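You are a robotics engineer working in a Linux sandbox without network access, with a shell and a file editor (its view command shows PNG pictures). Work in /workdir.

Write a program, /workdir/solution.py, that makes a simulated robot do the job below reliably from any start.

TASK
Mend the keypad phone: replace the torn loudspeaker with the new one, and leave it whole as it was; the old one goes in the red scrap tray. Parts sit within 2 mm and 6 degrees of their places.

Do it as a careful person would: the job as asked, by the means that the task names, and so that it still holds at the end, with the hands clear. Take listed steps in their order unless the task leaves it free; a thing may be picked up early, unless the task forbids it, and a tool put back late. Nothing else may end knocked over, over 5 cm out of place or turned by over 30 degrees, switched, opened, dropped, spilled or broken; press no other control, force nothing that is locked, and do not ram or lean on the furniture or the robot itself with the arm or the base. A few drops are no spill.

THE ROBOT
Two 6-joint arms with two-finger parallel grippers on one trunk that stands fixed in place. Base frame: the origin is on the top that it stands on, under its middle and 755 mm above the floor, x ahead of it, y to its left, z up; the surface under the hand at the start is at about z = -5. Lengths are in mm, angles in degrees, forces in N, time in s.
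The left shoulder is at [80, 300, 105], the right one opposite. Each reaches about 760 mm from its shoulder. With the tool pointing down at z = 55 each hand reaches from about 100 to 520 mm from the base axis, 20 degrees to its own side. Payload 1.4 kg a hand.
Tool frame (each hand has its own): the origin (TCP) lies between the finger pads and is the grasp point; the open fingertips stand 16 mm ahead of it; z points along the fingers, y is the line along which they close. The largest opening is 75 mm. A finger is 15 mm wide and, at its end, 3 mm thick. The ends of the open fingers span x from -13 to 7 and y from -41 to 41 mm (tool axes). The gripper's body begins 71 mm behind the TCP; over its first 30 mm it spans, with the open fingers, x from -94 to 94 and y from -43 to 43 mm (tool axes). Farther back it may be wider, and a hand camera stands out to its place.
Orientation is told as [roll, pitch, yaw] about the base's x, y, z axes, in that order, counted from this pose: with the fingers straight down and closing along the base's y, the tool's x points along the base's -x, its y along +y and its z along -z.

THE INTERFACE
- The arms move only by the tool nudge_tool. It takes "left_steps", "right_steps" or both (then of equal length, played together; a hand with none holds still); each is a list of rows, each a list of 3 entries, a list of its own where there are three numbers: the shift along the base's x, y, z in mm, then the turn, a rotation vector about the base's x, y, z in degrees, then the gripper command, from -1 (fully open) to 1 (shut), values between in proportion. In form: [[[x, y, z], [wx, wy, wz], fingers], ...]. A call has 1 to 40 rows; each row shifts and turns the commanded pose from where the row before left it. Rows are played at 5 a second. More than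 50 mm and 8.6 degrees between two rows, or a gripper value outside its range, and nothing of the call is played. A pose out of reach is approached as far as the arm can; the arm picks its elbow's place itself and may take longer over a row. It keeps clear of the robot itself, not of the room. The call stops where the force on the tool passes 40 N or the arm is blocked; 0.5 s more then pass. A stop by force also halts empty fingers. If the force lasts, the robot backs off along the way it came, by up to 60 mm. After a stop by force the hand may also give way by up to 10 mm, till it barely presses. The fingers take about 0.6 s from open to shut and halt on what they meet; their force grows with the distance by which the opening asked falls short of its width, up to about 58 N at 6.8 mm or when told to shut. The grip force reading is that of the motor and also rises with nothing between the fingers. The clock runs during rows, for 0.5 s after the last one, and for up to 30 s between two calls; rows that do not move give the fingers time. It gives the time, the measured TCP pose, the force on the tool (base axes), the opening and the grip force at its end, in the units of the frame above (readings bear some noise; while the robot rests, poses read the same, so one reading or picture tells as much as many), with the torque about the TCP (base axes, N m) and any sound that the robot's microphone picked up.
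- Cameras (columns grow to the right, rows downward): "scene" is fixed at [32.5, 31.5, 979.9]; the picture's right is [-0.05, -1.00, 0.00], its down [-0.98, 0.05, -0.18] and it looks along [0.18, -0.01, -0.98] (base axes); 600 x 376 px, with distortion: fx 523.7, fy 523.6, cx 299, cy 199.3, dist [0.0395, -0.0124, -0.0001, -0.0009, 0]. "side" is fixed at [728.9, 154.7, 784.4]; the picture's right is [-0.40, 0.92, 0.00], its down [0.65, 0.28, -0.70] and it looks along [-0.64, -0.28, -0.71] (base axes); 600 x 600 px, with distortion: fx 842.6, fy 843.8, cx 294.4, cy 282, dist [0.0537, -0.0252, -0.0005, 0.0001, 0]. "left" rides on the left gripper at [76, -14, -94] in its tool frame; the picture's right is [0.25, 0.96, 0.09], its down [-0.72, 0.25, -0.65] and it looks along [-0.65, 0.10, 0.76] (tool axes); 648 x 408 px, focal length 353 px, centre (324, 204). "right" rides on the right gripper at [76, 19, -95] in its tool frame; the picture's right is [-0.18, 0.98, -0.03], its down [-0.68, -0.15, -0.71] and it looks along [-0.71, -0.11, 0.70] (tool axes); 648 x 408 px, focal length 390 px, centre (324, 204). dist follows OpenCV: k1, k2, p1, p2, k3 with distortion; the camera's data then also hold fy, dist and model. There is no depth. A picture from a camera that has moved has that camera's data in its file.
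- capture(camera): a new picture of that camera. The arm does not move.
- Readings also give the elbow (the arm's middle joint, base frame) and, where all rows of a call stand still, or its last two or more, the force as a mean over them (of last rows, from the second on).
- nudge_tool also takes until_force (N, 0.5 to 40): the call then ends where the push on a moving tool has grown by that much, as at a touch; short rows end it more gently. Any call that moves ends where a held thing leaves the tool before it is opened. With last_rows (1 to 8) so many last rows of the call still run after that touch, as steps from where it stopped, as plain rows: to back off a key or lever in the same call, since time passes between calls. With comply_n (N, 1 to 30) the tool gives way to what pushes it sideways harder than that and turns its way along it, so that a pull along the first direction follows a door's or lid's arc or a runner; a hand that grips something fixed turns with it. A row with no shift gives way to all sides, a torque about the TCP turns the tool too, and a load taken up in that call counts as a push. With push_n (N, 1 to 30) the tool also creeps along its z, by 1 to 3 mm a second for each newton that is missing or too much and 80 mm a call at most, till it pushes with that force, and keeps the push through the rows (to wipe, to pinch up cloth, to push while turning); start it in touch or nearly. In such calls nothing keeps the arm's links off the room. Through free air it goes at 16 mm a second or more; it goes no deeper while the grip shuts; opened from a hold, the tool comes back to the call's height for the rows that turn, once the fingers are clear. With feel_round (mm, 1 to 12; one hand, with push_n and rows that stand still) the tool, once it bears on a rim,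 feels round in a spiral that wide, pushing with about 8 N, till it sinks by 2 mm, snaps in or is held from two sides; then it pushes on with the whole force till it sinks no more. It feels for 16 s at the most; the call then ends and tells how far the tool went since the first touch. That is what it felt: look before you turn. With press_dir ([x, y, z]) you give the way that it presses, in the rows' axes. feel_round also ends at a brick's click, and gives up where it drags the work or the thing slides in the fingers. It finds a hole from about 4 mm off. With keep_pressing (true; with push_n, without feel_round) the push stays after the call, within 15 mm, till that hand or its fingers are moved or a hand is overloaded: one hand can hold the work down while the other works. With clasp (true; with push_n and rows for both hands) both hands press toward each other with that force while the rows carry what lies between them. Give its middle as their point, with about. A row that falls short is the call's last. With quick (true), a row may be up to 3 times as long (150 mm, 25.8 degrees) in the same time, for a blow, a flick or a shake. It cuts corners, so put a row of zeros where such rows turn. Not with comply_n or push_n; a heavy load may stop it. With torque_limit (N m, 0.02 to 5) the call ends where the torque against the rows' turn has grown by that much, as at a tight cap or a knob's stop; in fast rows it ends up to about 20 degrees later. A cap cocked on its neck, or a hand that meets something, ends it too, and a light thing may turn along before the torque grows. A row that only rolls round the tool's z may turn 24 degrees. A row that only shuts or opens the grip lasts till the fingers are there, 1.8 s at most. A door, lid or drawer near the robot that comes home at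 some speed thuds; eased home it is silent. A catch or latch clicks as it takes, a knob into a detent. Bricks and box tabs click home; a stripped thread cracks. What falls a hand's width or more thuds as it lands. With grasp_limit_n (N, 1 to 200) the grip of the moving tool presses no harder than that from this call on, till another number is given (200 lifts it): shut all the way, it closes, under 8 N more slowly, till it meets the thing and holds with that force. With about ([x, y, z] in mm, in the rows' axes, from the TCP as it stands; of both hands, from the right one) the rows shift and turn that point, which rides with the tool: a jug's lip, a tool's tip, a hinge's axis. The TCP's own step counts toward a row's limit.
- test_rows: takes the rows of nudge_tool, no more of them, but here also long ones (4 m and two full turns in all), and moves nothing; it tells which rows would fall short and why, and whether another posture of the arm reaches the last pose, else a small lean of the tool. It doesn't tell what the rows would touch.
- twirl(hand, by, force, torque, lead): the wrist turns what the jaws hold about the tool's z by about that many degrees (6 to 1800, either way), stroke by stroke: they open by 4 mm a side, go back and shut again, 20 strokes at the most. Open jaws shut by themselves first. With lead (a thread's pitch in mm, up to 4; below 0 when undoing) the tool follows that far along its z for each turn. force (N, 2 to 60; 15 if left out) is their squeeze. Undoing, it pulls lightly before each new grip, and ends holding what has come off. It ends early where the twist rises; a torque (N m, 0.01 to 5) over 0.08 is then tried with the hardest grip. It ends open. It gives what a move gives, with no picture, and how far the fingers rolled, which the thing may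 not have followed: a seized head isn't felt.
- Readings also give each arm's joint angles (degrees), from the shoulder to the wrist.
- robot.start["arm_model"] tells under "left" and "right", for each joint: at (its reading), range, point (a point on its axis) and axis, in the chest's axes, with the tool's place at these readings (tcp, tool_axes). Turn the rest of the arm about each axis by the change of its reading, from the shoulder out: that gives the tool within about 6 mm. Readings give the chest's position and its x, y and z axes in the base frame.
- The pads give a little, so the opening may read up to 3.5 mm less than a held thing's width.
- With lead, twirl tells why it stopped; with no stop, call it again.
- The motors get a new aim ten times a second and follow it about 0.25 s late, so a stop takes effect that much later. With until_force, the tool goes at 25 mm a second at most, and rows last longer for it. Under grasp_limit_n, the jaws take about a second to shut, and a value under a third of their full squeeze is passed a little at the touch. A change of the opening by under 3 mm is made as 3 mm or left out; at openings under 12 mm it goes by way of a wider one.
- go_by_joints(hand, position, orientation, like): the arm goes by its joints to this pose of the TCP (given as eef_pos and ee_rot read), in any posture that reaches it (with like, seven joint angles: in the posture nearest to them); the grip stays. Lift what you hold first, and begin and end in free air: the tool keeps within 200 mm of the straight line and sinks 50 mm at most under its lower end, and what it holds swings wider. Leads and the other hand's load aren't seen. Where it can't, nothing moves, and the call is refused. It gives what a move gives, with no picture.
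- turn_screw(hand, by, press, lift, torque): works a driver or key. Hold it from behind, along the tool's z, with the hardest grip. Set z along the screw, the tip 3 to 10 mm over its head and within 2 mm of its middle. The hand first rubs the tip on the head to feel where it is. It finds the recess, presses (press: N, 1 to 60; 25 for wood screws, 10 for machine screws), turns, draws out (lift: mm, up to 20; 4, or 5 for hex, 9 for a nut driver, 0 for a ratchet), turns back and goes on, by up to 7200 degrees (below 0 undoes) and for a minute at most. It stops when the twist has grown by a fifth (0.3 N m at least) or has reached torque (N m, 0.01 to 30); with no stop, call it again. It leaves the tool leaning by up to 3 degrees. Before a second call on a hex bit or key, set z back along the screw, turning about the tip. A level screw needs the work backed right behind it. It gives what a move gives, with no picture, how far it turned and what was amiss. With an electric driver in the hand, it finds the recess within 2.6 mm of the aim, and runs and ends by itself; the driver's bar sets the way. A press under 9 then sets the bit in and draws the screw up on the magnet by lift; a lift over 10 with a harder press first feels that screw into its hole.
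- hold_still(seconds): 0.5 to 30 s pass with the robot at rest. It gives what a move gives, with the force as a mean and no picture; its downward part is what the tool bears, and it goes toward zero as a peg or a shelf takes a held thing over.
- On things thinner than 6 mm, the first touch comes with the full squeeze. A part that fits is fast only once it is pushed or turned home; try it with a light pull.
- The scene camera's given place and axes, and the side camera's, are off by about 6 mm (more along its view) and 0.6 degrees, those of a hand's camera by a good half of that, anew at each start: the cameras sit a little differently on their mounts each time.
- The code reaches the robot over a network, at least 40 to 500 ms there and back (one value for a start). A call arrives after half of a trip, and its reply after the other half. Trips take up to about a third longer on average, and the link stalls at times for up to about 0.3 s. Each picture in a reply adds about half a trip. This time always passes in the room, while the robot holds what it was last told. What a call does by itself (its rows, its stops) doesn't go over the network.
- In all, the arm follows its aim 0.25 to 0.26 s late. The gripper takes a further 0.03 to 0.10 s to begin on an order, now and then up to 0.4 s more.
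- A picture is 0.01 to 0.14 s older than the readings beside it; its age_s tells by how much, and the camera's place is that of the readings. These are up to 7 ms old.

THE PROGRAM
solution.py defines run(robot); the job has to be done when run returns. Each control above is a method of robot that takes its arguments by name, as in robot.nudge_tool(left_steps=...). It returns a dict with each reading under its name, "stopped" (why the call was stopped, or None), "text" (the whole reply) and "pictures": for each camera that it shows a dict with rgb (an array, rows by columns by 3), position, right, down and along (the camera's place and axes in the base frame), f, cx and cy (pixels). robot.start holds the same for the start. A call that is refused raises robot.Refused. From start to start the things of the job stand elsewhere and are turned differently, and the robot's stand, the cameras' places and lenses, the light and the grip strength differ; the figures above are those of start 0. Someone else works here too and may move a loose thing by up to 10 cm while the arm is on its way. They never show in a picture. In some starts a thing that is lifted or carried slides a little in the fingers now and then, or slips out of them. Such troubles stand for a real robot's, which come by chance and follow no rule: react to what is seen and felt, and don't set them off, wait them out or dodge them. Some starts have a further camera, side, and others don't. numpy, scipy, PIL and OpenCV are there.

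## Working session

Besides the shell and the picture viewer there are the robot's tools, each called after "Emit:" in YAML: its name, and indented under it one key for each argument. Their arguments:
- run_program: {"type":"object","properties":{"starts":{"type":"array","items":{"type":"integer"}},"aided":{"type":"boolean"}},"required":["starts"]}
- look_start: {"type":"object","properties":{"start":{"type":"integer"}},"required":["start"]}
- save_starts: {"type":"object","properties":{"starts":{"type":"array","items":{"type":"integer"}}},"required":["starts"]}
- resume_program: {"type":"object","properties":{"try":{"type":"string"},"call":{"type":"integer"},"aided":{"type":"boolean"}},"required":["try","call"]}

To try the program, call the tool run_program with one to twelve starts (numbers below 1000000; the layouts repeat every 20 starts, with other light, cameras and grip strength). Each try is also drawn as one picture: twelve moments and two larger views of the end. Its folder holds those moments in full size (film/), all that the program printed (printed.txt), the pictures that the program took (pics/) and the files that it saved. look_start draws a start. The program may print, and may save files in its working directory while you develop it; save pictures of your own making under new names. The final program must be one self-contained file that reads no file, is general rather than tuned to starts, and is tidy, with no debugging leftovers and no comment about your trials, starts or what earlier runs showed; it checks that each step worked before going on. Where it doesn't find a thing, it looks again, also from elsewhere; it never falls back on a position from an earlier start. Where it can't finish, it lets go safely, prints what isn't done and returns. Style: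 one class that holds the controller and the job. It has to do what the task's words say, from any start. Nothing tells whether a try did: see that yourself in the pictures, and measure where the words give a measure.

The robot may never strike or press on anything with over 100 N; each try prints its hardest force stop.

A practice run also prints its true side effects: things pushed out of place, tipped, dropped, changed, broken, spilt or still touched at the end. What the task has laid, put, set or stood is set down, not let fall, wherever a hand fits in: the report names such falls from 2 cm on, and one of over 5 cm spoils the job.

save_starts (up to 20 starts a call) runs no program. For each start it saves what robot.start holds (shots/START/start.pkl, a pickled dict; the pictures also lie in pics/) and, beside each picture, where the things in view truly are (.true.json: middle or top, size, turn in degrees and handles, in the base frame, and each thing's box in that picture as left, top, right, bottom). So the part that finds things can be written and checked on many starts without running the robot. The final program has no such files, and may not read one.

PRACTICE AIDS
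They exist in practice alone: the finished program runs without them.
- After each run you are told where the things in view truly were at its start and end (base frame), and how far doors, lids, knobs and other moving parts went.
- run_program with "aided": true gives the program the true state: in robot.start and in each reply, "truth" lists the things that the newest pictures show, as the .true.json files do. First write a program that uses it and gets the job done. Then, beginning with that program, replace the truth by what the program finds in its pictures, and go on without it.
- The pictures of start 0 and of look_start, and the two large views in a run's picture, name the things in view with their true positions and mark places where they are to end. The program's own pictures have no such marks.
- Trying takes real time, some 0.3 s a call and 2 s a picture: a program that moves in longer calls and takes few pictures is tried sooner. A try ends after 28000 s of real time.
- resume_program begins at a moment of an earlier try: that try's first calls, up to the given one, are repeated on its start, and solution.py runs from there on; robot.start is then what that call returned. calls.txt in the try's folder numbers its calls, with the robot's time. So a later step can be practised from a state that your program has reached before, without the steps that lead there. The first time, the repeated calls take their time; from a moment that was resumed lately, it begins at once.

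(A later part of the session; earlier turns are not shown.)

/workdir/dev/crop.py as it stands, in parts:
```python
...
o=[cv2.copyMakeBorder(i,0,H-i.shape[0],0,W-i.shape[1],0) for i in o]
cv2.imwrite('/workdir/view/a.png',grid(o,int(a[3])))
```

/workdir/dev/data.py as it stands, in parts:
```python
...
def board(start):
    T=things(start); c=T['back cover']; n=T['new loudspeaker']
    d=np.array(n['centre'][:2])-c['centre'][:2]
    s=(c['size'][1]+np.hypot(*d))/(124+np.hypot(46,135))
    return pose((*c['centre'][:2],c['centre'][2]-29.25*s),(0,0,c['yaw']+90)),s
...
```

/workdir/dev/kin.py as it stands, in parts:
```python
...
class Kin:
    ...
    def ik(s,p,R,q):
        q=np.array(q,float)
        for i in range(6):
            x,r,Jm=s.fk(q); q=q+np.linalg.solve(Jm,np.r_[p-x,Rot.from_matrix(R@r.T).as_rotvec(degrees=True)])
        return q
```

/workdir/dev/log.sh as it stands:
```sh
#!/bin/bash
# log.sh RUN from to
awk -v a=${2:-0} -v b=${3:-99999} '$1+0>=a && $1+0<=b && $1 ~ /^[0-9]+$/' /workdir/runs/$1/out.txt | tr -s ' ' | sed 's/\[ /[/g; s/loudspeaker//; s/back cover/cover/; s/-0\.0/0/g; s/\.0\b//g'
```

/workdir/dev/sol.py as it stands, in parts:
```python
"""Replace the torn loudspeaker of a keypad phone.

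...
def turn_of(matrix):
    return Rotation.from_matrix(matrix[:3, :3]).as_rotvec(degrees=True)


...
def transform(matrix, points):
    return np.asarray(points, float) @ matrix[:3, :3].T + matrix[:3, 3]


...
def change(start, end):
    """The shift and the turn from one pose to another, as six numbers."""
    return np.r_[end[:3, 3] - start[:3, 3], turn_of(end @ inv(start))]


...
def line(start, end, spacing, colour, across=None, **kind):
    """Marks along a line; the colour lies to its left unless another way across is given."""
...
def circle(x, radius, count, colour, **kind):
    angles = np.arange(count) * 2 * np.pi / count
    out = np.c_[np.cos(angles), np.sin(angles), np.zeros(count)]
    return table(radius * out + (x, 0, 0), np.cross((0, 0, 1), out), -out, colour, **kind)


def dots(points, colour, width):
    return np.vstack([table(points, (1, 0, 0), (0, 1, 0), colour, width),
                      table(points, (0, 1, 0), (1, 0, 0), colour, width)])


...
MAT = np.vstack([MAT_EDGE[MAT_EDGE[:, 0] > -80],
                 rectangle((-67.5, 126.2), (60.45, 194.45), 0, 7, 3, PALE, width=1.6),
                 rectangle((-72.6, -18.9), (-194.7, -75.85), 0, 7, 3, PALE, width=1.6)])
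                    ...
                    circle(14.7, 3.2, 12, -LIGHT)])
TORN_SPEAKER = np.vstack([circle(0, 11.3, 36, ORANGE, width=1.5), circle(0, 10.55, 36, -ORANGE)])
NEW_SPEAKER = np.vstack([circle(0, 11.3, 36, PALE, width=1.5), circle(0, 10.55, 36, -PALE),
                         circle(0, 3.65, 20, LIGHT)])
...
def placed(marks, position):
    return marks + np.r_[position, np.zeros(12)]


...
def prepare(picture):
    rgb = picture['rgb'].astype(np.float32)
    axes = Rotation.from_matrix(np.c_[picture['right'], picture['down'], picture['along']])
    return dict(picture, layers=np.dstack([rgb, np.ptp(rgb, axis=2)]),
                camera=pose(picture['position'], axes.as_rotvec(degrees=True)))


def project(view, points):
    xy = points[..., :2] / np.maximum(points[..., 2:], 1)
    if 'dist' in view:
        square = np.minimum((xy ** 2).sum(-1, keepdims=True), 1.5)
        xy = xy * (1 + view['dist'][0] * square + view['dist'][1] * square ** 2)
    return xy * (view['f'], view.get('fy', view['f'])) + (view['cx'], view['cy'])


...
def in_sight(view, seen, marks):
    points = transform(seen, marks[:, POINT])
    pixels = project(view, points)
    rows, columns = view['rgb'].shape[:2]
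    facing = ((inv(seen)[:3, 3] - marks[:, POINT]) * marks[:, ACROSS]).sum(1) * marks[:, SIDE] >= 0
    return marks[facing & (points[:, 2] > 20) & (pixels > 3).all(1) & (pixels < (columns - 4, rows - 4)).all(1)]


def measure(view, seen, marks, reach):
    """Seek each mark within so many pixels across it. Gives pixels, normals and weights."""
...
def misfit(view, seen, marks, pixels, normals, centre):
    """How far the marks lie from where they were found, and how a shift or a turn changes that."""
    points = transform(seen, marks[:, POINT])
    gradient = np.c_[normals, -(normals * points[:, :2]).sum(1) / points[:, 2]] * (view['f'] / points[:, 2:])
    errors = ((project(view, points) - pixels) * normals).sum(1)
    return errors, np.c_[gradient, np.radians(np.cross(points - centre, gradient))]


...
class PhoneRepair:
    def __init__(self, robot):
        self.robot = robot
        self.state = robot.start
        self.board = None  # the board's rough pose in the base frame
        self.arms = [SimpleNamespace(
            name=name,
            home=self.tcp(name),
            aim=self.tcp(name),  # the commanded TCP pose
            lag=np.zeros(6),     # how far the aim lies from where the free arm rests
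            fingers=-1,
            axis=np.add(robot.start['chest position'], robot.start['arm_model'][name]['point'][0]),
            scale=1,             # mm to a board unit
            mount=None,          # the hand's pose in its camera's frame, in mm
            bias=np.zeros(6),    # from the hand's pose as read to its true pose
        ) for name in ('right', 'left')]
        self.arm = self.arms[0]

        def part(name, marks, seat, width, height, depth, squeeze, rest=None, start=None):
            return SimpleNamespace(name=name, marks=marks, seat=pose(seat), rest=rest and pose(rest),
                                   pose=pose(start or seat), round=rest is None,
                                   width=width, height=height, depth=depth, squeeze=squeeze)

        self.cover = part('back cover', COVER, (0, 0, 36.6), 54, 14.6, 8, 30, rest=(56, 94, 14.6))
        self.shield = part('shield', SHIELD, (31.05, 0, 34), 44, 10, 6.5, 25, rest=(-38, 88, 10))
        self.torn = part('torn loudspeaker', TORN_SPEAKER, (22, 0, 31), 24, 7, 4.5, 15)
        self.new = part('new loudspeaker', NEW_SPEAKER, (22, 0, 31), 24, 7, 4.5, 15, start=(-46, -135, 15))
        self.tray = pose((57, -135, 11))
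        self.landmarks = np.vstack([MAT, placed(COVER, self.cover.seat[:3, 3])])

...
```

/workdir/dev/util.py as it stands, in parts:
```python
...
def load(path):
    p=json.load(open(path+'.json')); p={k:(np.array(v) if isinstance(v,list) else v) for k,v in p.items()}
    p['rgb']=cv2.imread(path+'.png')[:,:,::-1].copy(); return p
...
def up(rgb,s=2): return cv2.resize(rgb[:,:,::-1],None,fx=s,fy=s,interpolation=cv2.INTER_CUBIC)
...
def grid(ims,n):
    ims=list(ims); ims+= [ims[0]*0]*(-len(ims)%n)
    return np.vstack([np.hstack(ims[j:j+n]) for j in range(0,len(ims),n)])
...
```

```bash
cd /workdir && cat dev/util.py | head -60; cat > dev/ov.py <<'E'
"""overlay: python3 dev/ov.py RUN call [zoom] [what] -> view/a.png"""
import sys,json,pickle,glob; sys.path.insert(0,'/workdir/dev')
from sol import *
from PIL import Image
def pic(run,n):
    f=glob.glob(f'/workdir/runs/{run}/pics/{n:03d}_*.png'); f=[x for x in f if 'left' in x or 'right' in x][0] if len(f)>1 else f[0]
    j=json.load(open(f[:-4]+'.json')); j['rgb']=np.array(Image.open(f).convert('RGB')); return j
def log(run): return pickle.load(open(f'/workdir/runs/{run}/dbg.pkl','rb'))
if __name__=='__main__':
    print(pic(sys.argv[1],int(sys.argv[2])).keys())
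E
python3 dev/ov.py 015_start0 93; cat runs/015_start0/pics/093_right.json
```

```text
import json,pickle,cv2,numpy as np
from scipy.spatial.transform import Rotation as Rot
np.set_printoptions(precision=2,suppress=True,linewidth=200)
D=np.diag([-1,1,-1.])
def load(path):
    p=json.load(open(path+'.json')); p={k:(np.array(v) if isinstance(v,list) else v) for k,v in p.items()}
    p['rgb']=cv2.imread(path+'.png')[:,:,::-1].copy(); return p
def proj(p,X):
    Rm=np.array([p['right'],p['down'],p['along']]); c=(np.asarray(X,float)-p['position'])@Rm.T
    return np.stack([c[...,0]/c[...,2]*p['f']+p['cx'],c[...,1]/c[...,2]*p['f']+p['cy']],-1)
def Rz(d): return Rot.from_euler('z',d,degrees=True).as_matrix()
def up(rgb,s=2): return cv2.resize(rgb[:,:,::-1],None,fx=s,fy=s,interpolation=cv2.INTER_CUBIC)
def poly(im,uv,s=2,col=(0,255,0),closed=True):
    cv2.polylines(im,[np.round(((np.asarray(uv)+.5)*s-.5)*16).astype(np.int32)],closed,col,1,cv2.LINE_AA,4)
def grid(ims,n):
    ims=list(ims); ims+= [ims[0]*0]*(-len(ims)%n)
    return np.vstack([np.hstack(ims[j:j+n]) for j in range(0,len(ims),n)])
def drawfit(im,view,r,marks,s):
    import core
    pr=core.project(view,core.carry(r['seen'],marks[r['index'],:3]))
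    for u,e,q in zip(pr,r['error'],r['quality']):
        cv2.circle(im,(int((u[0]+.5)*s*16-8),int((u[1]+.5)*s*16-8)),int(16*max(1,s/2.5)),(0,255,0) if abs(e)<1 and q>0 else (0,0,255) if q>0 else (255,0,255),-1,cv2.LINE_AA,4)
def toolpose(s,h):
    T=np.eye(4); T[:3,:3]=Rot.from_euler('xyz',s[h+'_ee_rot'],degrees=True).as_matrix()@D; T[:3,3]=s[h+'_eef_pos']; return TTraceback (most recent call last):
  File "/workdir/dev/ov.py", line 10, in <module>
    print(pic(sys.argv[1],int(sys.argv[2])).keys())
          ~~~^^^^^^^^^^^^^^^^^^^^^^^^^^^^^^
  File "/workdir/dev/ov.py", line 6, in pic
    f=glob.glob(f'/workdir/runs/{run}/pics/{n:03d}_*.png'); f=[x for x in f if 'left' in x or 'right' in x][0] if len(f)>1 else f[0]
                                                                                                                                ~^^^
IndexError: list index out of range
cat: runs/015_start0/pics/093_right.json: No such file or directory
```

```bash
cd /workdir && ls runs/015_start0/pics | grep png | tr '\n' ' ' | cut -c1-1500; echo; grep " look" runs/015_start0/out.txt | awk '{print $1}' | tr '\n' ' '; head -50 runs/015_start0/calls.txt | cut -c1-80 | tail -12; cat runs/015_start0/pics/$(ls runs/015_start0/pics | grep right.json | tail -1)
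```

```text
000_left.png 000_right.png 000_scene.png 000_side.png 001_scene.png 003_right.png 004_right.png 007_right.png 009_right.png 019_right.png 028_left.png 029_left.png 032_left.png 034_left.png 045_left.png 050_left.png 059_left.png 069_left.png 077_left.png 080_left.png 081_left.png 083_left.png 086_left.png 101_left.png 103_left.png 108_left.png 116_left.png 127_left.png 131_left.png 133_left.png 148_left.png 154_right.png 160_right.png 174_right.png 177_right.png 180_right.png 181_right.png 183_right.png 186_right.png 199_right.png 203_right.png 209_right.png 214_right.png 217_right.png 219_right.png 226_right.png 228_right.png 234_right.png 240_right.png 242_right.png 247_right.png 256_right.png 262_right.png 266_right.png 269_right.png 277_right.png 279_right.png 281_right.png 283_right.png 289_right.png 312_right.png 320_right.png 332_right.png 334_right.png 336_right.png 341_right.png 343_right.png 347_right.png 362_right.png 366_right.png 371_right.png 374_right.png 376_right.png 381_right.png 383_right.png 385_right.png 387_right.png 389_right.png 391_right.png 393_right.png 395_right.png 397_right.png 403_right.png 417_right.png 422_right.png 431_right.png 439_right.png 443_right.png 449_right.png 458_right.png 461_right.png 463_right.png 467_right.png 469_right.png 471_right.png 473_right.png 475_right.png 477_right.png 479_right.png 486_right.png 501_right.png 506_right.png 516_right.png 522_right.png 529_right.png 534_right.png 543_right.png 546_right.png 548_right.p

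4 6 8 16 25 27 29 38 43 51 59 66 69 70 72 74 87 89 93 100 109 113 115 128 133 138 151 154 156 157 159 162 174 177 183 187 190 192 198 200 206 211 213 218 226 232 236 238 246 248 250 252 257 279 286 298 300 302 306 308 312 326 330 335 338 340 344 346 348 350 352 354 356 358 360 366 379 384 392 400 404 410 418 421 423 427 429 431 433 435 437 439 445 460 465 474 480 487 491 500 503 505 510 512 514 516 521 544 549 558 561 563 567 569 571 577 39 47.1 s nudge_tool
40 47.9 s nudge_tool
41 48.6 s nudge_tool
42 49.4 s nudge_tool
43 49.4 s capture
44 50.9 s nudge_tool
45 51.7 s nudge_tool
46 52.4 s nudge_tool
47 53.2 s nudge_tool
48 54.0 s nudge_tool
49 54.8 s nudge_tool
50 55.5 s nudge_tool
{"position": [201.5, -29.8, 134.8], "right": [0.1971, 0.9726, 0.1234], "down": [0.624, -0.2214, 0.7494], "along": [0.7562, -0.0707, -0.6505], "f": 389.9, "cx": 324.0, "cy": 204.0, "age_s": 0.03}
```

```bash
cd /workdir && cat > dev/ov.py <<'E'
"""overlay: python3 dev/ov.py RUN call,call,.. [zoom] [ncols] [crop] -> view/a.png"""
import sys,json,pickle,glob,os,functools; sys.path.insert(0,'/workdir/dev')
from sol import *
import sol
from util import up,grid
@functools.cache
def log(run):
    L=pickle.load(open(f'/workdir/runs/{run}/dbg.pkl','rb'))
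    fs=sorted(glob.glob(f'/workdir/runs/{run}/pics/*.png'),key=lambda f:int(os.path.basename(f).split('_')[0]))
    for h in('left','right'):
        f=[x for x in fs if x.endswith(h+'.png')]; l=[k for k in L['looks'] if k['arm']==h]
        for k,x in zip(l[::-1],f[::-1]): k['file']=x
    return L
def view_of(k):
    f=k['file']; j=json.load(open(f[:-4]+'.json')); j['rgb']=cv2.imread(f)[:,:,::-1].copy(); return prepare(j)
def look(run,n): return min(log(run)['looks'],key=lambda k:abs(k['n']-n))
MARKS={'back cover':'COVER','shield':'SHIELD','torn loudspeaker':'TORN_SPEAKER','new loudspeaker':'NEW_SPEAKER','phone':'INSIDE'}
def draw(im,v,seen,marks,s):
    m=in_sight(v,seen,marks)
    if not len(m): return
    px,nr,q=measure(v,seen,m,2); e,_=misfit(v,seen,m,px,nr,np.zeros(3))
    for u,e,q in zip(project(v,transform(seen,m[:,:3])),e,q):
        cv2.circle(im,(int((u[0]+.5)*s*16-8),int((u[1]+.5)*s*16-8)),int(16*max(1,s/3)),(0,255,0) if abs(e)<1 and q>0 else (0,0,255) if q>0 else (255,0,255),-1,cv2.LINE_AA,4)
if __name__=='__main__':
    a=sys.argv+[None]*5; s=float(a[3] or 1); ims=[]
    for n in a[2].split(','):
        run=a[1]
        if ':' in n: run,n=a[1]+n.split(':')[0],n.split(':')[1]
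        k=look(run,int(n)); v=view_of(k); im=up(v['rgb'],s)
        if not os.environ.get('RAW'):
            draw(im,v,k['seen'],MAT,s)
            for p in k['parts']: draw(im,v,p['seen'],getattr(sol,MARKS[p['name']]),s)
        if a[5]:
            r=int(int(a[5])*s); c=(project(v,k['parts'][-1]['seen'][:3,3])*s).astype(int)+r
            im=np.pad(im,((r,r),(r,r),(0,0)))[c[1]-r:c[1]+r,c[0]-r:c[0]+r].copy()
        cv2.putText(im,f"{run[9:]}:{k['n']}",(5,18),0,.6,(0,255,255),2); ims.append(im)
    cv2.imwrite('/workdir/view/a.png',grid(ims,int(a[4] or 2)))
E
python3 dev/ov.py 015_start 0:89,0:100 3.5 2 110
```

```text
(no output)
```

View /workdir/view/a.png

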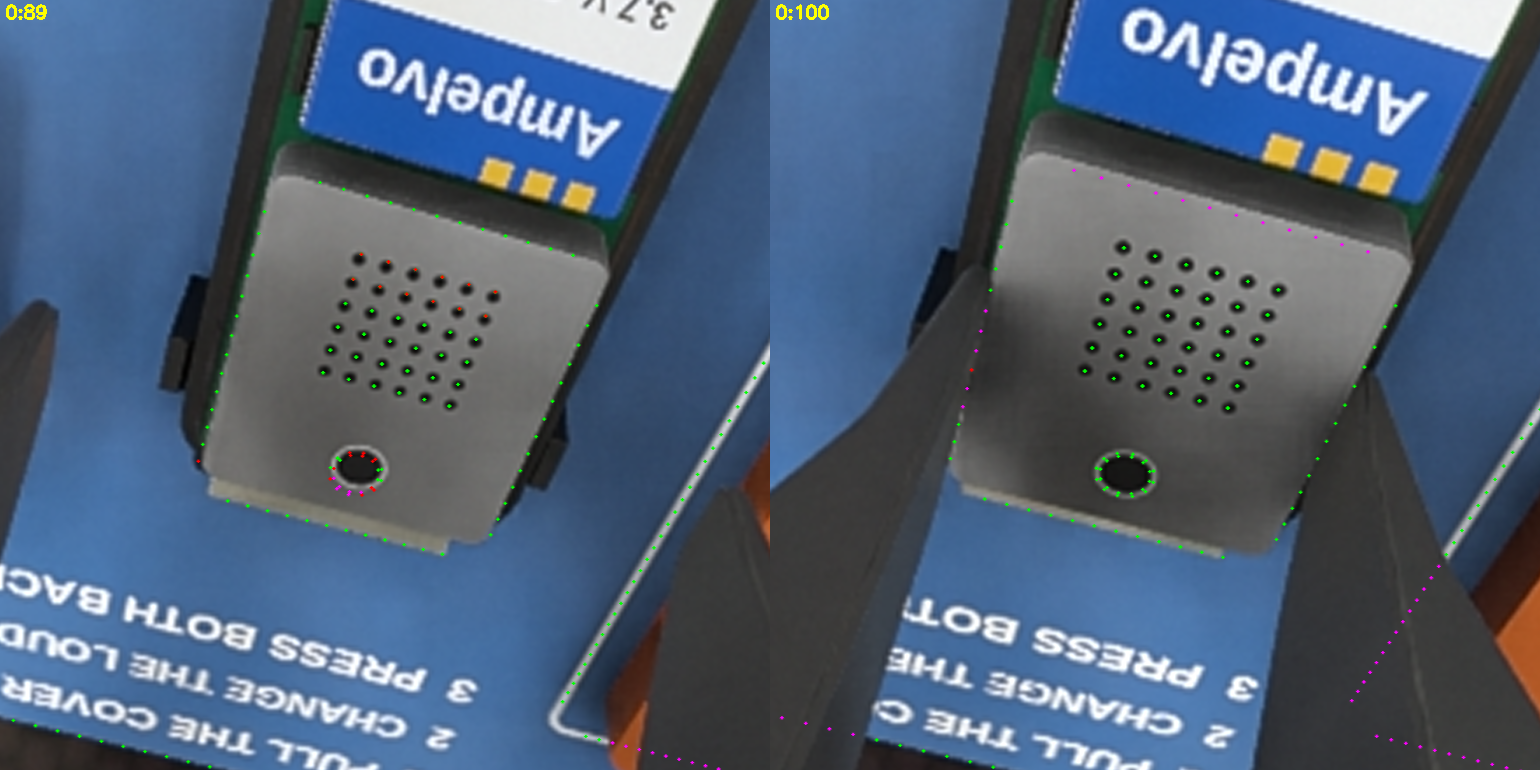

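```bash
cd /workdir && cat > dev/refit.py <<'E'
import sys; sys.path.insert(0,'/workdir/dev')
from ov import *
from scipy.optimize import least_squares
np.set_printoptions(precision=2,suppress=True,linewidth=200)
def refit(build,p0,views,reaches=(5,3,2,2)):
    """views: (view, seen) with fixed seen; build(**p) -> marks"""
    keys=list(p0); x=np.array([p0[k] for k in keys],float)
    for reach in reaches:
        M=build(**dict(zip(keys,x))); obs=[]
        for v,seen in views:
            t=in_sight(v,seen,np.c_[M,np.arange(len(M))]); i=t[:,-1].astype(int)
            if len(i): obs.append((v,seen,i,*measure(v,seen,M[i],reach)))
        x0=x.copy()
        # linearise the marks' points in the parameters
        J=[]
        for k in range(len(x)):
            d=x0.copy(); d[k]+=1e-4; J.append((build(**dict(zip(keys,d)))[:,:3]-M[:,:3])/1e-4)
        J=np.array(J)
        def res(x):
            m=M.copy(); m[:,:3]+=np.tensordot(x-x0,J,1)
            return np.concatenate([misfit(v,seen,m[i],px,nr,np.zeros(3))[0]*np.sqrt(q) for v,seen,i,px,nr,q in obs]+[(x-x0)*.05])
        r=least_squares(res,x,loss='cauchy',f_scale=.4); x=r.x
    sd=np.sqrt(np.diag(np.linalg.inv(r.jac.T@r.jac)))*.3
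    print(' '.join(f'{k}={a:.2f}({s:.2f})' for k,a,s in zip(keys,x,sd)),'med',np.median(abs(r.fun)).round(3),len(views))
    return dict(zip(keys,x))
def first_views(runs,name,count=2):
    out=[]
    for run in runs:
        ks=[k for k in log(run)['looks'] if any(p['name']==name for p in k['parts'])][:count]
        out+=[(view_of(k),k['seen']) for k in ks]
    return out
if __name__=='__main__':
    runs=['015_start0','015_start2','015_start4','015_start17','015_start8']
    V=first_views(runs,'shield')
    refit(lambda x0,p,py,y0,z:dots([(p*i+x0,y0+py*(j-2.5),z) for i,j in np.ndindex(6,6)],-LIGHT,1.6),dict(x0=13.8,p=3.5,py=3.5,y0=0,z=34),V)
    refit(lambda x,r,z:placed(circle(x,r,12,LIGHT,width=.7),(0,0,z)),dict(x=45.7,r=3.7,z=34),V)
    refit(lambda x,r,z:placed(circle(x,r,12,-LIGHT),(0,0,z)),dict(x=45.7,r=3.2,z=34),V)
    refit(lambda x,z:line((x,17,z),(x,-17,z),3,PALE),dict(x=5.5,z=34),V)
    refit(lambda x,z:line((x,-17,z),(x,15,z),3,PALE),dict(x=56,z=31),V)
    refit(lambda y,z:line((10,y,z),(50,y,z),3,PALE),dict(y=-22,z=34),V)
    refit(lambda y,z:line((50,y,z),(10,y,z),3,PALE),dict(y=22,z=34),V)
E
python3 dev/refit.py; RAW=1 python3 dev/ov.py 015_start 0:211,2:226,4:226,17:257,0:109,17:137 2.5 3 100
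```

```text
x0=13.96(0.05) p=3.50(0.01) py=3.54(0.00) y0=0.02(0.01) z=33.84(0.08) med 0.053 10
x=46.01(0.16) r=3.69(0.02) z=33.65(0.20) med 0.059 10
x=46.00(0.17) r=3.10(0.02) z=33.65(0.21) med 0.09 10
x=6.29(0.23) z=32.01(0.47) med 0.078 10
x=43.51(0.74) z=46.94(0.77) med 0.0 10
y=-22.14(0.03) z=31.82(0.18) med 0.112 10
y=22.07(0.04) z=32.27(0.16) med 0.081 10
```

View /workdir/view/a.png

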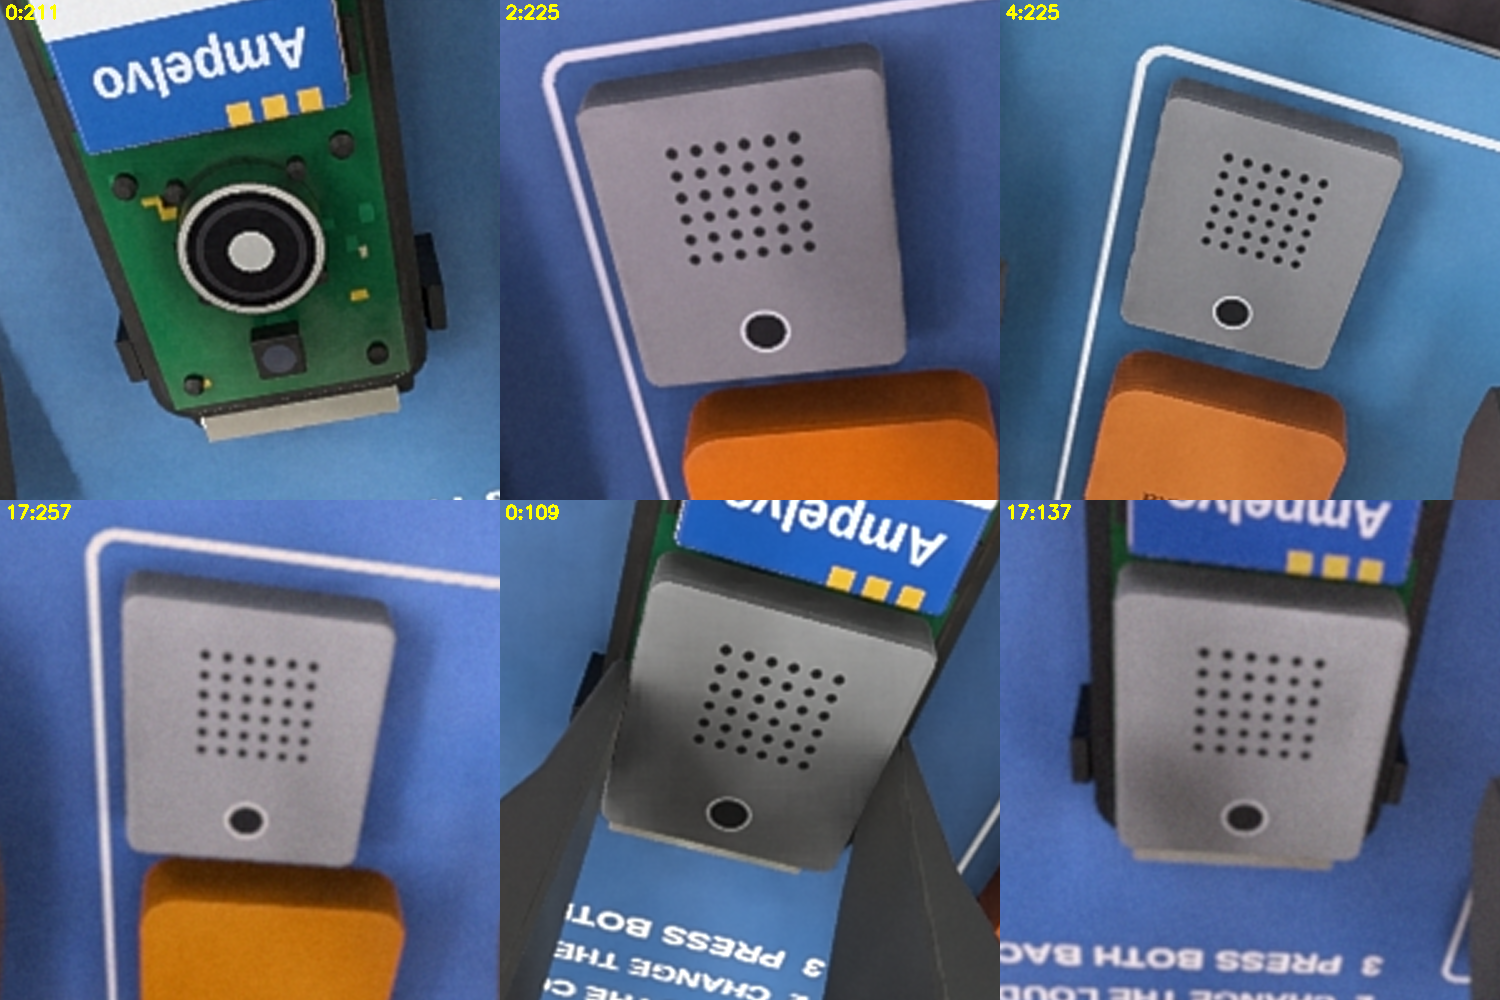

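```bash
cd /workdir && cat > dev/mv.py <<'E'
"""mv.py RUN from to : moves table in the board frame"""
import sys; sys.path.insert(0,'/workdir/dev')
from ov import *
f=lambda a,p=1:' '.join(f'{x:.{p}f}' for x in a)
L=log(sys.argv[1]); B=pickle.loads(list(L['snaps'].values())[-1])['board'][:3,:3].T
for m in L['moves']:
    if int(sys.argv[2])<=m['n']<=int(sys.argv[3]):
        lag=change(m['tcp'],m['aim'])
        print(m['n'],m['arm'][0],m['by'][-1][:6],'hand',f(m['hand'][:3,3]),'|',f(turn_of(m['hand'])),'lag',f(B@lag[:3]),'|',f(B@lag[3:]),'F',f(B@m['F'],0),'M',f(B@m['M'],2),'gap',m['gap'])
E
grep -E "> attempt|Trying|Error|Trouble|!!|> pull" runs/015_start8/out.txt | tr -s ' ' | cut -c1-120 | head -14; dev/log.sh 015_start12 0 40 | cut -c1-250 | tail -8
```

```text
 44 > attempt back cover t=57.7
 58 > pull back cover t=69.6
 67 !! None ['heard: pop'] F [0.4, 0.3, -1.9] lag [-2.5 3.2 6.7]
 88 > attempt shield t=98.9
 105 > pull shield t=114.9
 116 !! None ['heard: pop'] F [-0.3, -0.5, -5.4] lag [-2.4 4.9 20.8]
 175 !! None ["right hand out of reach, approached as far as the arm can: row 1 (row 1: the arm can't take that pose fro
Trying again: the phone came out of its holder
Trying again: the shield slipped from the fingers
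Trying again: the shield slipped from the fingers
Trying again: the shield gives no good grip
Trying again: the shield slipped from the fingers
Trying again: the shield slipped from the fingers
Trying again: the shield slipped from the fingers
 1 > calibrate t=0
 4 look r hits 105 hand [-64.4 -20.7 79.9 -2.3 -4.8 3.5] dbias [-35.2 -20.2 -5.9 -2.6 -4.9 3.7] gap 75
 6 look r hits 164 hand [-39.7 23.9 63.8 -1.3 -2.2 2] dbias [-1 0 2.3 -1.2 -1.5 1.7] gap 75
 8 look r hits 117 hand [-24.6 -18.3 58.1 0 -0.1 -0.3] dbias [0.6 2 1.4 0.5 -0.2 0.1] gap 75
 17 look r hits 95 hand [3.3 -2.7 39.5 0.4 -1.8 -0.4] dbias [2.7 -3.5 2 -0.4 -1.3 -0.6] gap 0
 18 scale 0.9312 bias [-31.5 -22.4 -3.8 -3.7 -7.9 4.8] cam [-86.1 11.4 114.9]
 18 > withdraw t=20.2
 21 !! None ['right hand out of reach, approached as far as the arm can: row 1 (row 1: joint 4 at its end (1 is at the shoulder); short by 6 mm and 2 degrees)'] F [5.3, 5, -1.1] lag [-20.1 -15.4 9.6]
```

```bash
cd /workdir && python3 dev/mv.py 015_start8 100 126; dev/log.sh 015_start8 100 150 | grep see; python3 dev/mv.py 015_start17 52 60;  python3 dev/mv.py 015_start12 17 22; RAW=1 python3 dev/ov.py 015_start8 105,119,123,130 1 2
```

```text
100 r move hand 28.7 -0.6 35.7 | -0.1 0.2 -0.0 lag 0.9 0.9 0.9 | 0.1 -0.3 0.2 F -3 -4 -1 M 0.07 -0.02 0.06 gap 52.0
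101 r move hand 30.6 0.2 38.2 | 0.1 0.1 -0.1 lag 0.8 0.8 0.4 | -0.0 -0.4 0.3 F -2 -1 -1 M -0.01 -0.02 -0.01 gap 52.0
102 r move hand 32.0 1.5 30.4 | 0.0 -0.4 0.1 lag -0.4 -0.4 -1.7 | -0.0 -0.0 0.2 F -1 -0 1 M -0.05 0.04 0.02 gap 52.0
103 r move hand 29.8 -0.5 28.3 | -0.2 -0.1 -0.0 lag 0.4 0.1 -1.8 | 0.1 0.1 0.2 F 2 1 1 M -0.02 0.00 0.00 gap 52.0
104 r shut hand 29.7 -0.3 27.4 | -0.1 0.0 0.1 lag 0.5 -0.0 -1.0 | 0.0 -0.1 0.1 F 1 0 1 M -0.14 0.02 0.01 gap 41.1
106 r pull hand 28.7 -0.2 28.0 | -0.1 0.2 0.1 lag 0.5 0.8 2.3 | 0.4 -0.3 0.1 F -2 -1 -2 M -0.02 0.02 -0.03 gap 41.1
107 r pull hand 29.2 -0.4 28.1 | 0.0 0.1 0.0 lag -0.3 1.6 4.8 | 0.6 -0.2 0.2 F 1 2 -1 M -0.08 -0.01 0.00 gap 41.1
108 r pull hand 28.2 -0.5 28.5 | -0.2 0.2 0.0 lag 0.3 2.3 7.1 | 1.1 -0.3 0.2 F -1 1 -4 M -0.03 -0.02 0.00 gap 41.1
109 r pull hand 28.5 -0.6 28.7 | -0.1 0.3 0.0 lag -0.2 2.9 9.6 | 1.3 -0.5 0.2 F 0 1 -4 M 0.13 0.05 -0.09 gap 41.1
110 r pull hand 28.3 -0.9 28.9 | -0.2 0.3 0.0 lag -0.3 3.8 12.0 | 1.7 -0.5 0.2 F 0 -1 -7 M 0.08 0.02 -0.08 gap 41.1
111 r pull hand 28.4 -1.0 29.0 | -0.1 0.4 -0.1 lag -0.7 4.5 14.6 | 1.8 -0.6 0.3 F -3 -1 -10 M 0.05 -0.04 -0.02 gap 41.1
112 r pull hand 27.9 -0.6 28.9 | -0.1 0.4 0.0 lag -0.5 4.6 17.3 | 2.1 -0.6 0.2 F 1 -0 -8 M 0.10 0.07 -0.04 gap 41.0
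113 r pull hand 27.4 -0.1 29.2 | -0.1 0.4 0.1 lag -0.4 4.8 19.7 | 2.4 -0.6 0.1 F -1 -1 -12 M 0.09 0.05 0.02 gap 41.0
114 r pull hand 27.7 -0.6 29.1 | -0.1 0.4 0.0 lag -1.0 5.8 22.5 | 2.7 -0.7 0.2 F -1 -1 -13 M 0.02 0.07 0.00 gap 41.0
115 r pull hand 27.6 -0.2 29.5 | -0.1 0.3 0.0 lag -1.1 6.0 24.8 | 3.0 -0.6 0.2 F 2 1 -13 M 0.06 -0.05 -0.01 gap 41.0
116 r pull hand 28.5 1.6 36.6 | 0.2 0.5 0.0 lag -2.3 4.9 20.8 | 3.0 -0.8 0.2 F -0 -0 -5 M -0.05 -0.09 0.06 gap 41.1
117 r move hand 29.7 1.7 43.9 | 0.3 0.2 0.3 lag -0.6 0.0 -0.0 | 0.0 0.3 -0.1 F -2 -3 -1 M 0.10 -0.00 0.03 gap 41.0
119 r move hand 30.2 50.2 43.8 | -0.2 -0.0 0.3 lag -1.3 -0.3 2.0 | -0.2 0.0 -0.3 F -4 -4 -3 M 0.09 -0.04 0.09 gap 41.0
122 r move hand 32.6 50.8 46.2 | -0.0 -0.2 0.2 lag -2.4 -0.5 1.7 | -0.2 0.0 -0.3 F -2 -2 -1 M 0.06 -0.03 0.01 gap 41.0
124 r move hand 27.0 -0.2 44.8 | -0.7 0.5 -0.3 lag 0.7 -0.2 1.8 | 0.3 -0.7 0.2 F 1 2 -3 M 0.05 -0.06 -0.08 gap 41.0
126 r move hand 29.9 0.5 40.0 | -0.1 -1.0 0.4 lag 0.3 -0.7 -0.2 | 0.1 0.1 -0.2 F -4 -2 -1 M 0.00 0.01 -0.03 gap 41.0
 105 see shield 0.88 [31.1 0 33.9 0.5 -0.3 0] inhand [2 0.1 6.3 0.6 -0.3 -0.1]
 118 see shield 0.81 [32 1.8 50 0.7 0.4 0.3] inhand [1.9 0 6.1 0.3 0.2 0]
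 120 see shield 0.81 [33.2 50.6 49.3 0.3 0 0.3] inhand [1.8 0.1 6.1 0.4 0.2 0]
 123 see shield 0.82 [33.7 51.5 51.7 0.3 0 0.2] inhand [1.8 0.1 6.1 0.4 0.2 0]
 125 see shield 0.80 [26.1 -0.6 50.3 0.1 0.2 0.7] inhand [1.8 0.1 6.1 0.3 0.2 0]
 131 see shield 0.80 [28.9 -0.5 41.5 -0.1 -0.7 -0.2] inhand [1.8 0.1 6.1 0.3 0.2 0]
 133 see shield 0.81 [29.3 -0.3 40.4 -0.3 -0.5 -0.2] inhand [1.8 0 6.1 0.3 0 0]
 135 see shield 0.81 [29.2 -0.4 40.8 -0.3 0 -0.6] inhand [1.8 0 6.1 0.3 -0.1 0]
 137 see shield 0.80 [29 -0.3 41.2 -0.2 0.3 0] inhand [1.8 0 6.1 0.3 -0.1 0]
 139 see shield 0.81 [29 -0.2 41.3 -0.2 0.3 0] inhand [1.8 0 6.1 0.3 -0.1 0]
 141 see shield 0.80 [28.9 -0.3 41.3 -0.1 0.4 0.1] inhand [1.8 0.1 6.1 0.3 -0.1 0]
 143 see shield 0.82 [29 -0.2 41.3 0 0 0.1] inhand [1.8 0.1 6.1 0.3 -0.6 0]
 145 see shield 0.83 [29.4 -0.1 40.8 0 -0.8 0.1] inhand [1.7 0.1 6.1 0.3 -1.7 0]
 147 see shield 0.82 [30.4 0.1 39.3 0.5 -3.2 0] inhand [1.4 0.1 6.2 0.7 -5.8 -0.1]
 149 see shield 0.81 [31 0.3 37.4 0.7 -3.9 0.4] inhand [1.3 0.1 6 0.9 -9.1 -0.1]
52 l pull hand -0.1 0.3 27.5 | -0.0 -0.0 0.3 lag -1.2 0.1 3.0 | -0.3 0.1 0.0 F -0 -0 -2 M 0.13 0.11 -0.05 gap 55.7
53 l pull hand -0.3 0.4 27.5 | -0.0 0.0 0.3 lag -1.9 -0.2 5.7 | -0.5 0.2 0.0 F 0 1 -4 M 0.14 0.05 -0.03 gap 55.7
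54 l pull hand -0.5 0.6 27.6 | 0.1 0.1 0.2 lag -2.6 -0.6 8.3 | -0.9 0.3 0.2 F -3 2 -7 M 0.06 0.04 -0.01 gap 55.7
55 l pull hand -0.8 0.5 27.7 | 0.1 0.2 0.2 lag -3.1 -0.8 10.9 | -1.1 0.4 0.2 F -1 0 -5 M 0.07 0.05 -0.04 gap 55.7
56 l pull hand -0.9 0.6 28.0 | -0.0 0.2 0.2 lag -3.9 -1.2 13.3 | -1.3 0.6 0.2 F 4 -7 -5 M 0.08 -0.02 -0.03 gap 55.7
57 l pull hand -1.1 0.9 28.0 | 0.1 0.2 0.2 lag -4.6 -1.7 16.0 | -1.7 0.8 0.2 F 0 -2 -7 M -0.00 -0.02 0.01 gap 55.7
58 l pull hand -0.2 1.0 28.1 | -0.0 0.2 0.3 lag -6.3 -2.2 18.6 | -1.8 0.9 0.1 F 5 -7 -8 M 0.05 0.06 0.08 gap 55.7
59 l pull hand -0.6 1.1 28.2 | 0.1 0.3 0.3 lag -6.8 -2.4 21.2 | -2.2 1.0 0.1 F -1 2 -13 M 0.02 0.01 0.01 gap 55.7
60 l pull hand -6.2 -1.5 47.0 | -1.8 1.1 0.2 lag -2.1 -0.5 4.4 | -0.6 0.3 0.0 F -2 5 -2 M -0.04 -0.11 -0.03 gap 55.7
18 r move hand 5.7 -3.2 54.9 | 0.5 -1.8 -0.3 lag -0.8 0.3 -1.2 | -0.2 0.2 -0.1 F -5 -3 -1 M 0.02 -0.03 0.00 gap 0.0
19 r move hand 17.0 4.1 70.6 | 2.2 -4.0 0.1 lag -10.2 -6.1 0.7 | -1.7 2.4 -0.1 F -7 -6 -3 M 0.20 -0.34 0.03 gap 0.0
20 r move hand 13.7 0.4 67.5 | 1.7 -3.1 -0.2 lag -17.3 -9.1 4.9 | -2.8 3.8 0.1 F 11 8 1 M 0.25 -0.37 -0.08 gap 0.0
21 r move hand 12.1 -0.2 66.9 | 1.6 -2.9 -0.3 lag -22.5 -11.7 9.6 | -3.8 5.0 0.3 F 6 4 -1 M 0.33 -0.47 -0.03 gap 0.0
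```

View /workdir/view/a.png

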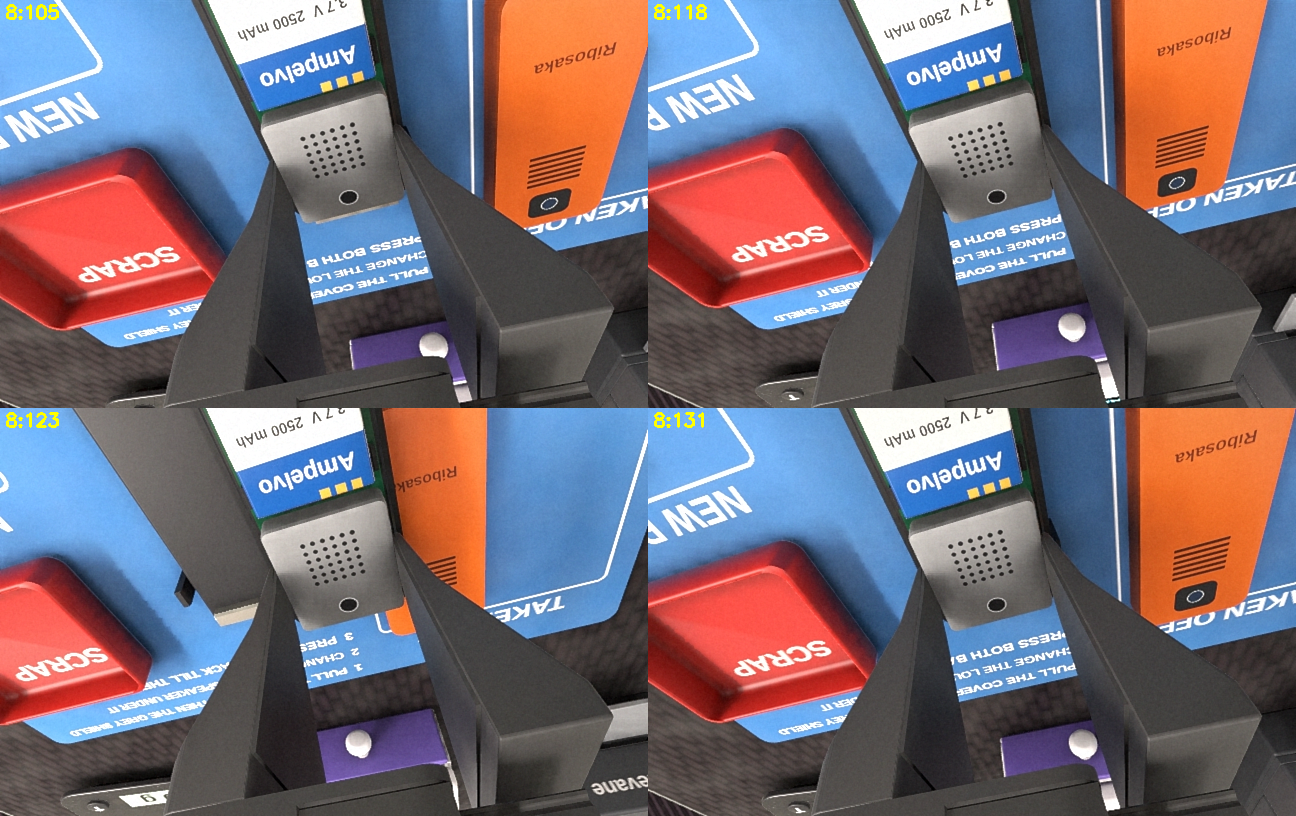

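```bash
cd /workdir && cat dev/kin.py dev/data.py | head -60; python3 - <<'E'
import json
t=json.load(open('/workdir/shots/0/pics/000_scene.true.json'))
for x in (t if isinstance(t,list) else t.get('things',t)): print(str(x)[:230])
E
```

```text
from util import *
J=[0,1,3,4,5,6]
class Kin:
    def __init__(s,m,chest):
        s.at=np.array(m['at'])[J]; s.P=np.array(m['point'])[J]+chest; A=np.array(m['axis'])[J]; s.A=A/np.linalg.norm(A,axis=1)[:,None]
        s.tcp=np.array(m['tcp'])+chest; s.R=Rot.from_matrix(np.array(m['tool_axes']).T@D).as_matrix()
    def fk(s,q):
        R=np.eye(3); t=np.zeros(3); ax=[];pt=[]
        for a,p,d in zip(s.A,s.P,np.radians(q-s.at)):
            ax.append(R@a); pt.append(R@p+t); r=Rot.from_rotvec(a*d).as_matrix(); t=R@(p-r@p)+t; R=R@r
        x=R@s.tcp+t; ax=np.array(ax)
        return x,R@s.R,np.vstack([np.cross(ax,x-np.array(pt)).T*np.pi/180,ax.T])
    def ik(s,p,R,q):
        q=np.array(q,float)
        for i in range(6):
            x,r,Jm=s.fk(q); q=q+np.linalg.solve(Jm,np.r_[p-x,Rot.from_matrix(R@r.T).as_rotvec(degrees=True)])
        return q
from util import *; from core import *
import glob,os
def things(start):
    T={}
    for f in glob.glob(f'/workdir/shots/{start}/pics/*.true.json'):
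        for t in json.load(open(f))['things']: T[t['name']]=t
    return T
def board(start):
    T=things(start); c=T['back cover']; n=T['new loudspeaker']
    d=np.array(n['centre'][:2])-c['centre'][:2]
    s=(c['size'][1]+np.hypot(*d))/(124+np.hypot(46,135))
    return pose((*c['centre'][:2],c['centre'][2]-29.25*s),(0,0,c['yaw']+90)),s
def views(pat='../runs/0*'):
    for d in sorted(glob.glob(pat)):
        if not os.path.exists(d+'/log.pkl'): continue
        W,s=board(int(d.split('start')[1]))
        fs=[os.path.basename(f)[:-4] for f in sorted(glob.glob(d+'/pics/*.png'))]
        L=pickle.load(open(d+'/log.pkl','rb'))
        for (c,r,st),f in zip(L,fs[-len(L):]):
            if c in('left','right'):
                v=prepare(r['pictures'][c]); v.update(name=os.path.basename(d).replace('_start','s')+':'+f,guess=scaled(inv(v['given'])@W,1/s),state=st,hand=c,s=s,W=W)
                yield v
{'name': 'new loudspeaker', 'centre': [205.0, -163.0, 11.0], 'size': [22.0, 22.0, 7.0], 'yaw': -94.0, 'tilt': 0, 'foot_top_z': [8.0, 15.0], 'box': [393, 190, 406, 203]}
{'name': 'phone body', 'centre': [257.0, -40.0, 21.0], 'size': [50.0, 116.0, 14.0], 'yaw': -94.0, 'tilt': 0, 'foot_top_z': [14.0, 28.0], 'box': [317, 160, 343, 202]}
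{'name': 'back cover', 'centre': [257.0, -40.0, 28.0], 'size': [50.0, 116.0, 14.0], 'yaw': -94.0, 'tilt': 0, 'foot_top_z': [21.0, 35.0], 'box': [317, 138, 347, 201]}
{'name': 'red scrap tray', 'top': [301.0, -170.0, 5.0], 'size': [95.0, 76.0], 'yaw': -94.0}
{'name': 'parcel scale tare button', 'centre': [475.0, -275.0, 14.0], 'handles': [[475.0, -275.0, 15.0]], 'moves': 'slides', 'axis': [0.0, 0.0, -1.0], 'now': -0.0, 'shut_open': [0.0, 2.0], 'box': [442, 52, 453, 62]}
{'name': 'bare phone case', 'centre': [332.0, 355.0, 1.0], 'size': [80.0, 164.0, 11.0], 'yaw': -90.0, 'tilt': 0, 'foot_top_z': [-5.0, 6.0], 'box': [100, 99, 144, 184]}
{'name': 'empty yellow-topped sleeve', 'centre': [316.0, 244.0, -4.0], 'corners': [[438.0, 182.0, -4.0], [446.0, 288.0, -4.0], [212.0, 305.0, -4.0], [204.0, 199.0, -4.0]], 'top_z': -2.0, 'box': [149, 84, 214, 205]}
{'name': 'sponge', 'centre': [256.0, -308.0, 11.0], 'corners': [[298.0, -341.0, 11.0], [303.0, -281.0, 11.0], [214.0, -275.0, 11.0], [209.0, -334.0, 11.0]], 'top_z': 27.0, 'box': [456, 141, 495, 193]}
{'name': 'scrap tray', 'centre': [301.0, -170.0, 12.0], 'size': [102.0, 81.0, 23.0], 'yaw': -94.0, 'tilt': 0, 'foot_top_z': [1.0, 24.0], 'box': [371, 123, 428, 169]}
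{'name': 'sealer time dial', 'centre': [421.0, 482.0, 29.0], 'handles': [[419.0, 482.0, 29.0]], 'moves': 'turns', 'axis': [1.0, -0.07, 0.0], 'pivot': [429.0, 481.0, 29.0], 'now': -45.0, 'shut_open': [-45.0, 45.0]}
{'name': 'parcel scale', 'centre': [575.0, -295.0, 4.0], 'size': [170.0, 220.0, 18.0], 'yaw': -134.0, 'tilt': 0, 'foot_top_z': [-5.0, 13.0], 'box': [388, -1, 475, 73]}
{'name': 'bare phone case', 'centre': [308.0, 465.0, 1.0], 'size': [80.0, 164.0, 11.0], 'yaw': -96.0, 'tilt': 0, 'foot_top_z': [-5.0, 6.0], 'box': [48, 137, 63, 148]}
{'name': 'curing lamp start key', 'centre': [518.0, -89.0, 58.0], 'handles': [[518.0, -89.0, 59.0]], 'moves': 'slides', 'axis': [0.0, 0.0, -1.0], 'now': -0.0, 'shut_open': [0.0, 2.0], 'box': [347, 23, 359, 34]}
{'name': 'sealer arm', 'centre': [579.0, 470.0, 147.0], 'handles': [[484.0, 477.0, 204.0]], 'moves': 'turns', 'axis': [-0.07, -1.0, 0.0], 'pivot': [724.0, 460.0, 91.0], 'now': -20.0, 'shut_open': [-20.0, 0.0], 'box': [-23, -2, 34,
{'name': 'heat sealer', 'centre': [583.0, 382.0, 52.0], 'size': [255.0, 320.0, 115.0], 'yaw': -94.0, 'tilt': 0, 'foot_top_z': [-5.0, 110.0], 'box': [18, -2, 177, 88]}
{'name': 'print key', 'centre': [563.0, 93.0, 78.0], 'handles': [[563.0, 93.0, 79.0]], 'moves': 'slides', 'axis': [0.0, 0.0, -1.0], 'now': -0.0, 'shut_open': [0.0, 2.0], 'box': [248, 0, 260, 9]}
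```

```bash
cd /workdir/dev && cat > t8.py <<'E'
from data import *
from kin import *
P=dict(phone=(0,0),shield=(31,0),crest=(56,94),srest=(-38,88),new=(-46,-135),tray=(57,-135))
print(list(P))
for s in range(20):
    W,k=board(s); 
    print(s,W[:2,3].round(),round(np.degrees(np.arctan2(W[1,0],W[0,0]))),round(k,2),' '.join('%d/%d'%tuple(np.linalg.norm((W@np.r_[np.array(p)*k,0,1])[:2]-(60,y)) for y in(300,-300)) for p in P.values()))
st=pickle.load(open('/workdir/shots/0/start.pkl','rb')); K=Kin(st['arm_model']['left'],np.array(st['chest position'])); print(st['arm_model']['left']['range'])
q0=np.array(st['left_joint angles'])[J]
print('joint4 with tool down; rows z, cols r',list(range(150,480,30)))
for z in (25,50,70,90,110):
    q=q0;row=[]
    for r in range(150,480,30):
        q=K.ik(np.array([60+r,300,z]),np.eye(3),K.ik(np.array([60+(r+330)/2,300,z]),np.eye(3),q0)); row.append(q[3])
    print(z,np.round(row))
E
python3 t8.py
```

```text
['phone', 'shield', 'crest', 'srest', 'new', 'tray']
0 [257. -40.] -4 0.94 392/326 409/342 361/428 305/383 485/199 528/274
1 [267. -34.] 3 0.93 392/337 407/356 352/437 304/384 492/219 528/302
2 [250. -50.] 4 1.08 398/314 413/337 344/431 294/370 521/180 557/283
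3 [246.  11.] 7 0.95 343/362 357/381 299/465 252/414 450/238 483/318
4 [251.  50.] 8 1.02 314/398 331/418 276/509 217/455 425/264 463/347
5 [257. -70.] -6 0.99 419/302 437/321 385/411 326/362 517/171 562/255
6 [216.  11.] 5 1.08 328/347 343/366 276/466 224/416 454/200 486/286
7 [252.  -9.] 2 0.93 363/348 378/366 326/450 275/402 462/224 499/300
8 [262. -91.] 2 0.94 440/290 453/312 391/391 349/333 544/181 578/273
9 [221. -11.] -2 0.93 350/330 365/344 312/432 262/393 449/200 485/264
10 [289. -73.] 1 0.99 437/322 454/345 397/427 343/366 540/207 581/302
11 [219. -63.] 0 1.08 396/285 410/305 341/403 292/352 520/142 554/238
12 [279.   7.] 10 0.95 365/377 380/398 322/478 274/418 471/262 505/350
13 [262. -13.] 3 1.06 372/350 389/372 331/465 272/409 485/214 526/307
14 [262.  30.] 5 0.96 337/386 353/405 303/491 246/440 437/259 476/337
15 [247.  21.] -1 1.01 335/371 354/387 307/482 241/437 437/230 482/303
16 [246. -26.] -5 1.03 375/331 394/347 344/443 279/399 477/188 524/266
17 [224.  34.] 6 1.04 312/372 327/390 267/485 213/436 430/230 464/310
18 [230.  13.] -3 1.05 333/356 352/371 302/470 235/429 440/208 485/278
19 [271. -24.] -2 0.97 386/347 404/365 356/453 295/403 481/217 526/298
[[-148.0, 173.0], [-88.0, 118.0], [0.0, 0.0], [2.0, 175.0], [-88.0, 88.0], [2.0, 178.0], [-118.0, 118.0]]
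joint4 with tool down; rows z, cols r [150, 180, 210, 240, 270, 300, 330, 360, 390, 420, 450]
25 [54. 52. 52. 52. 54. 56. 58. 62. 66. 72. 80.]
50 [60. 59. 58. 58. 59. 61. 63. 67. 71. 77. 88.]
70 [ 65.  64.  63.  63.  64.  65.  68.  71.  75.  82. 107.]
90 [70. 68. 67. 67. 68. 70. 72. 75. 80. 87. 98.]
110 [75. 73. 72. 72. 73. 74. 77. 80. 85. 94. 98.]
```

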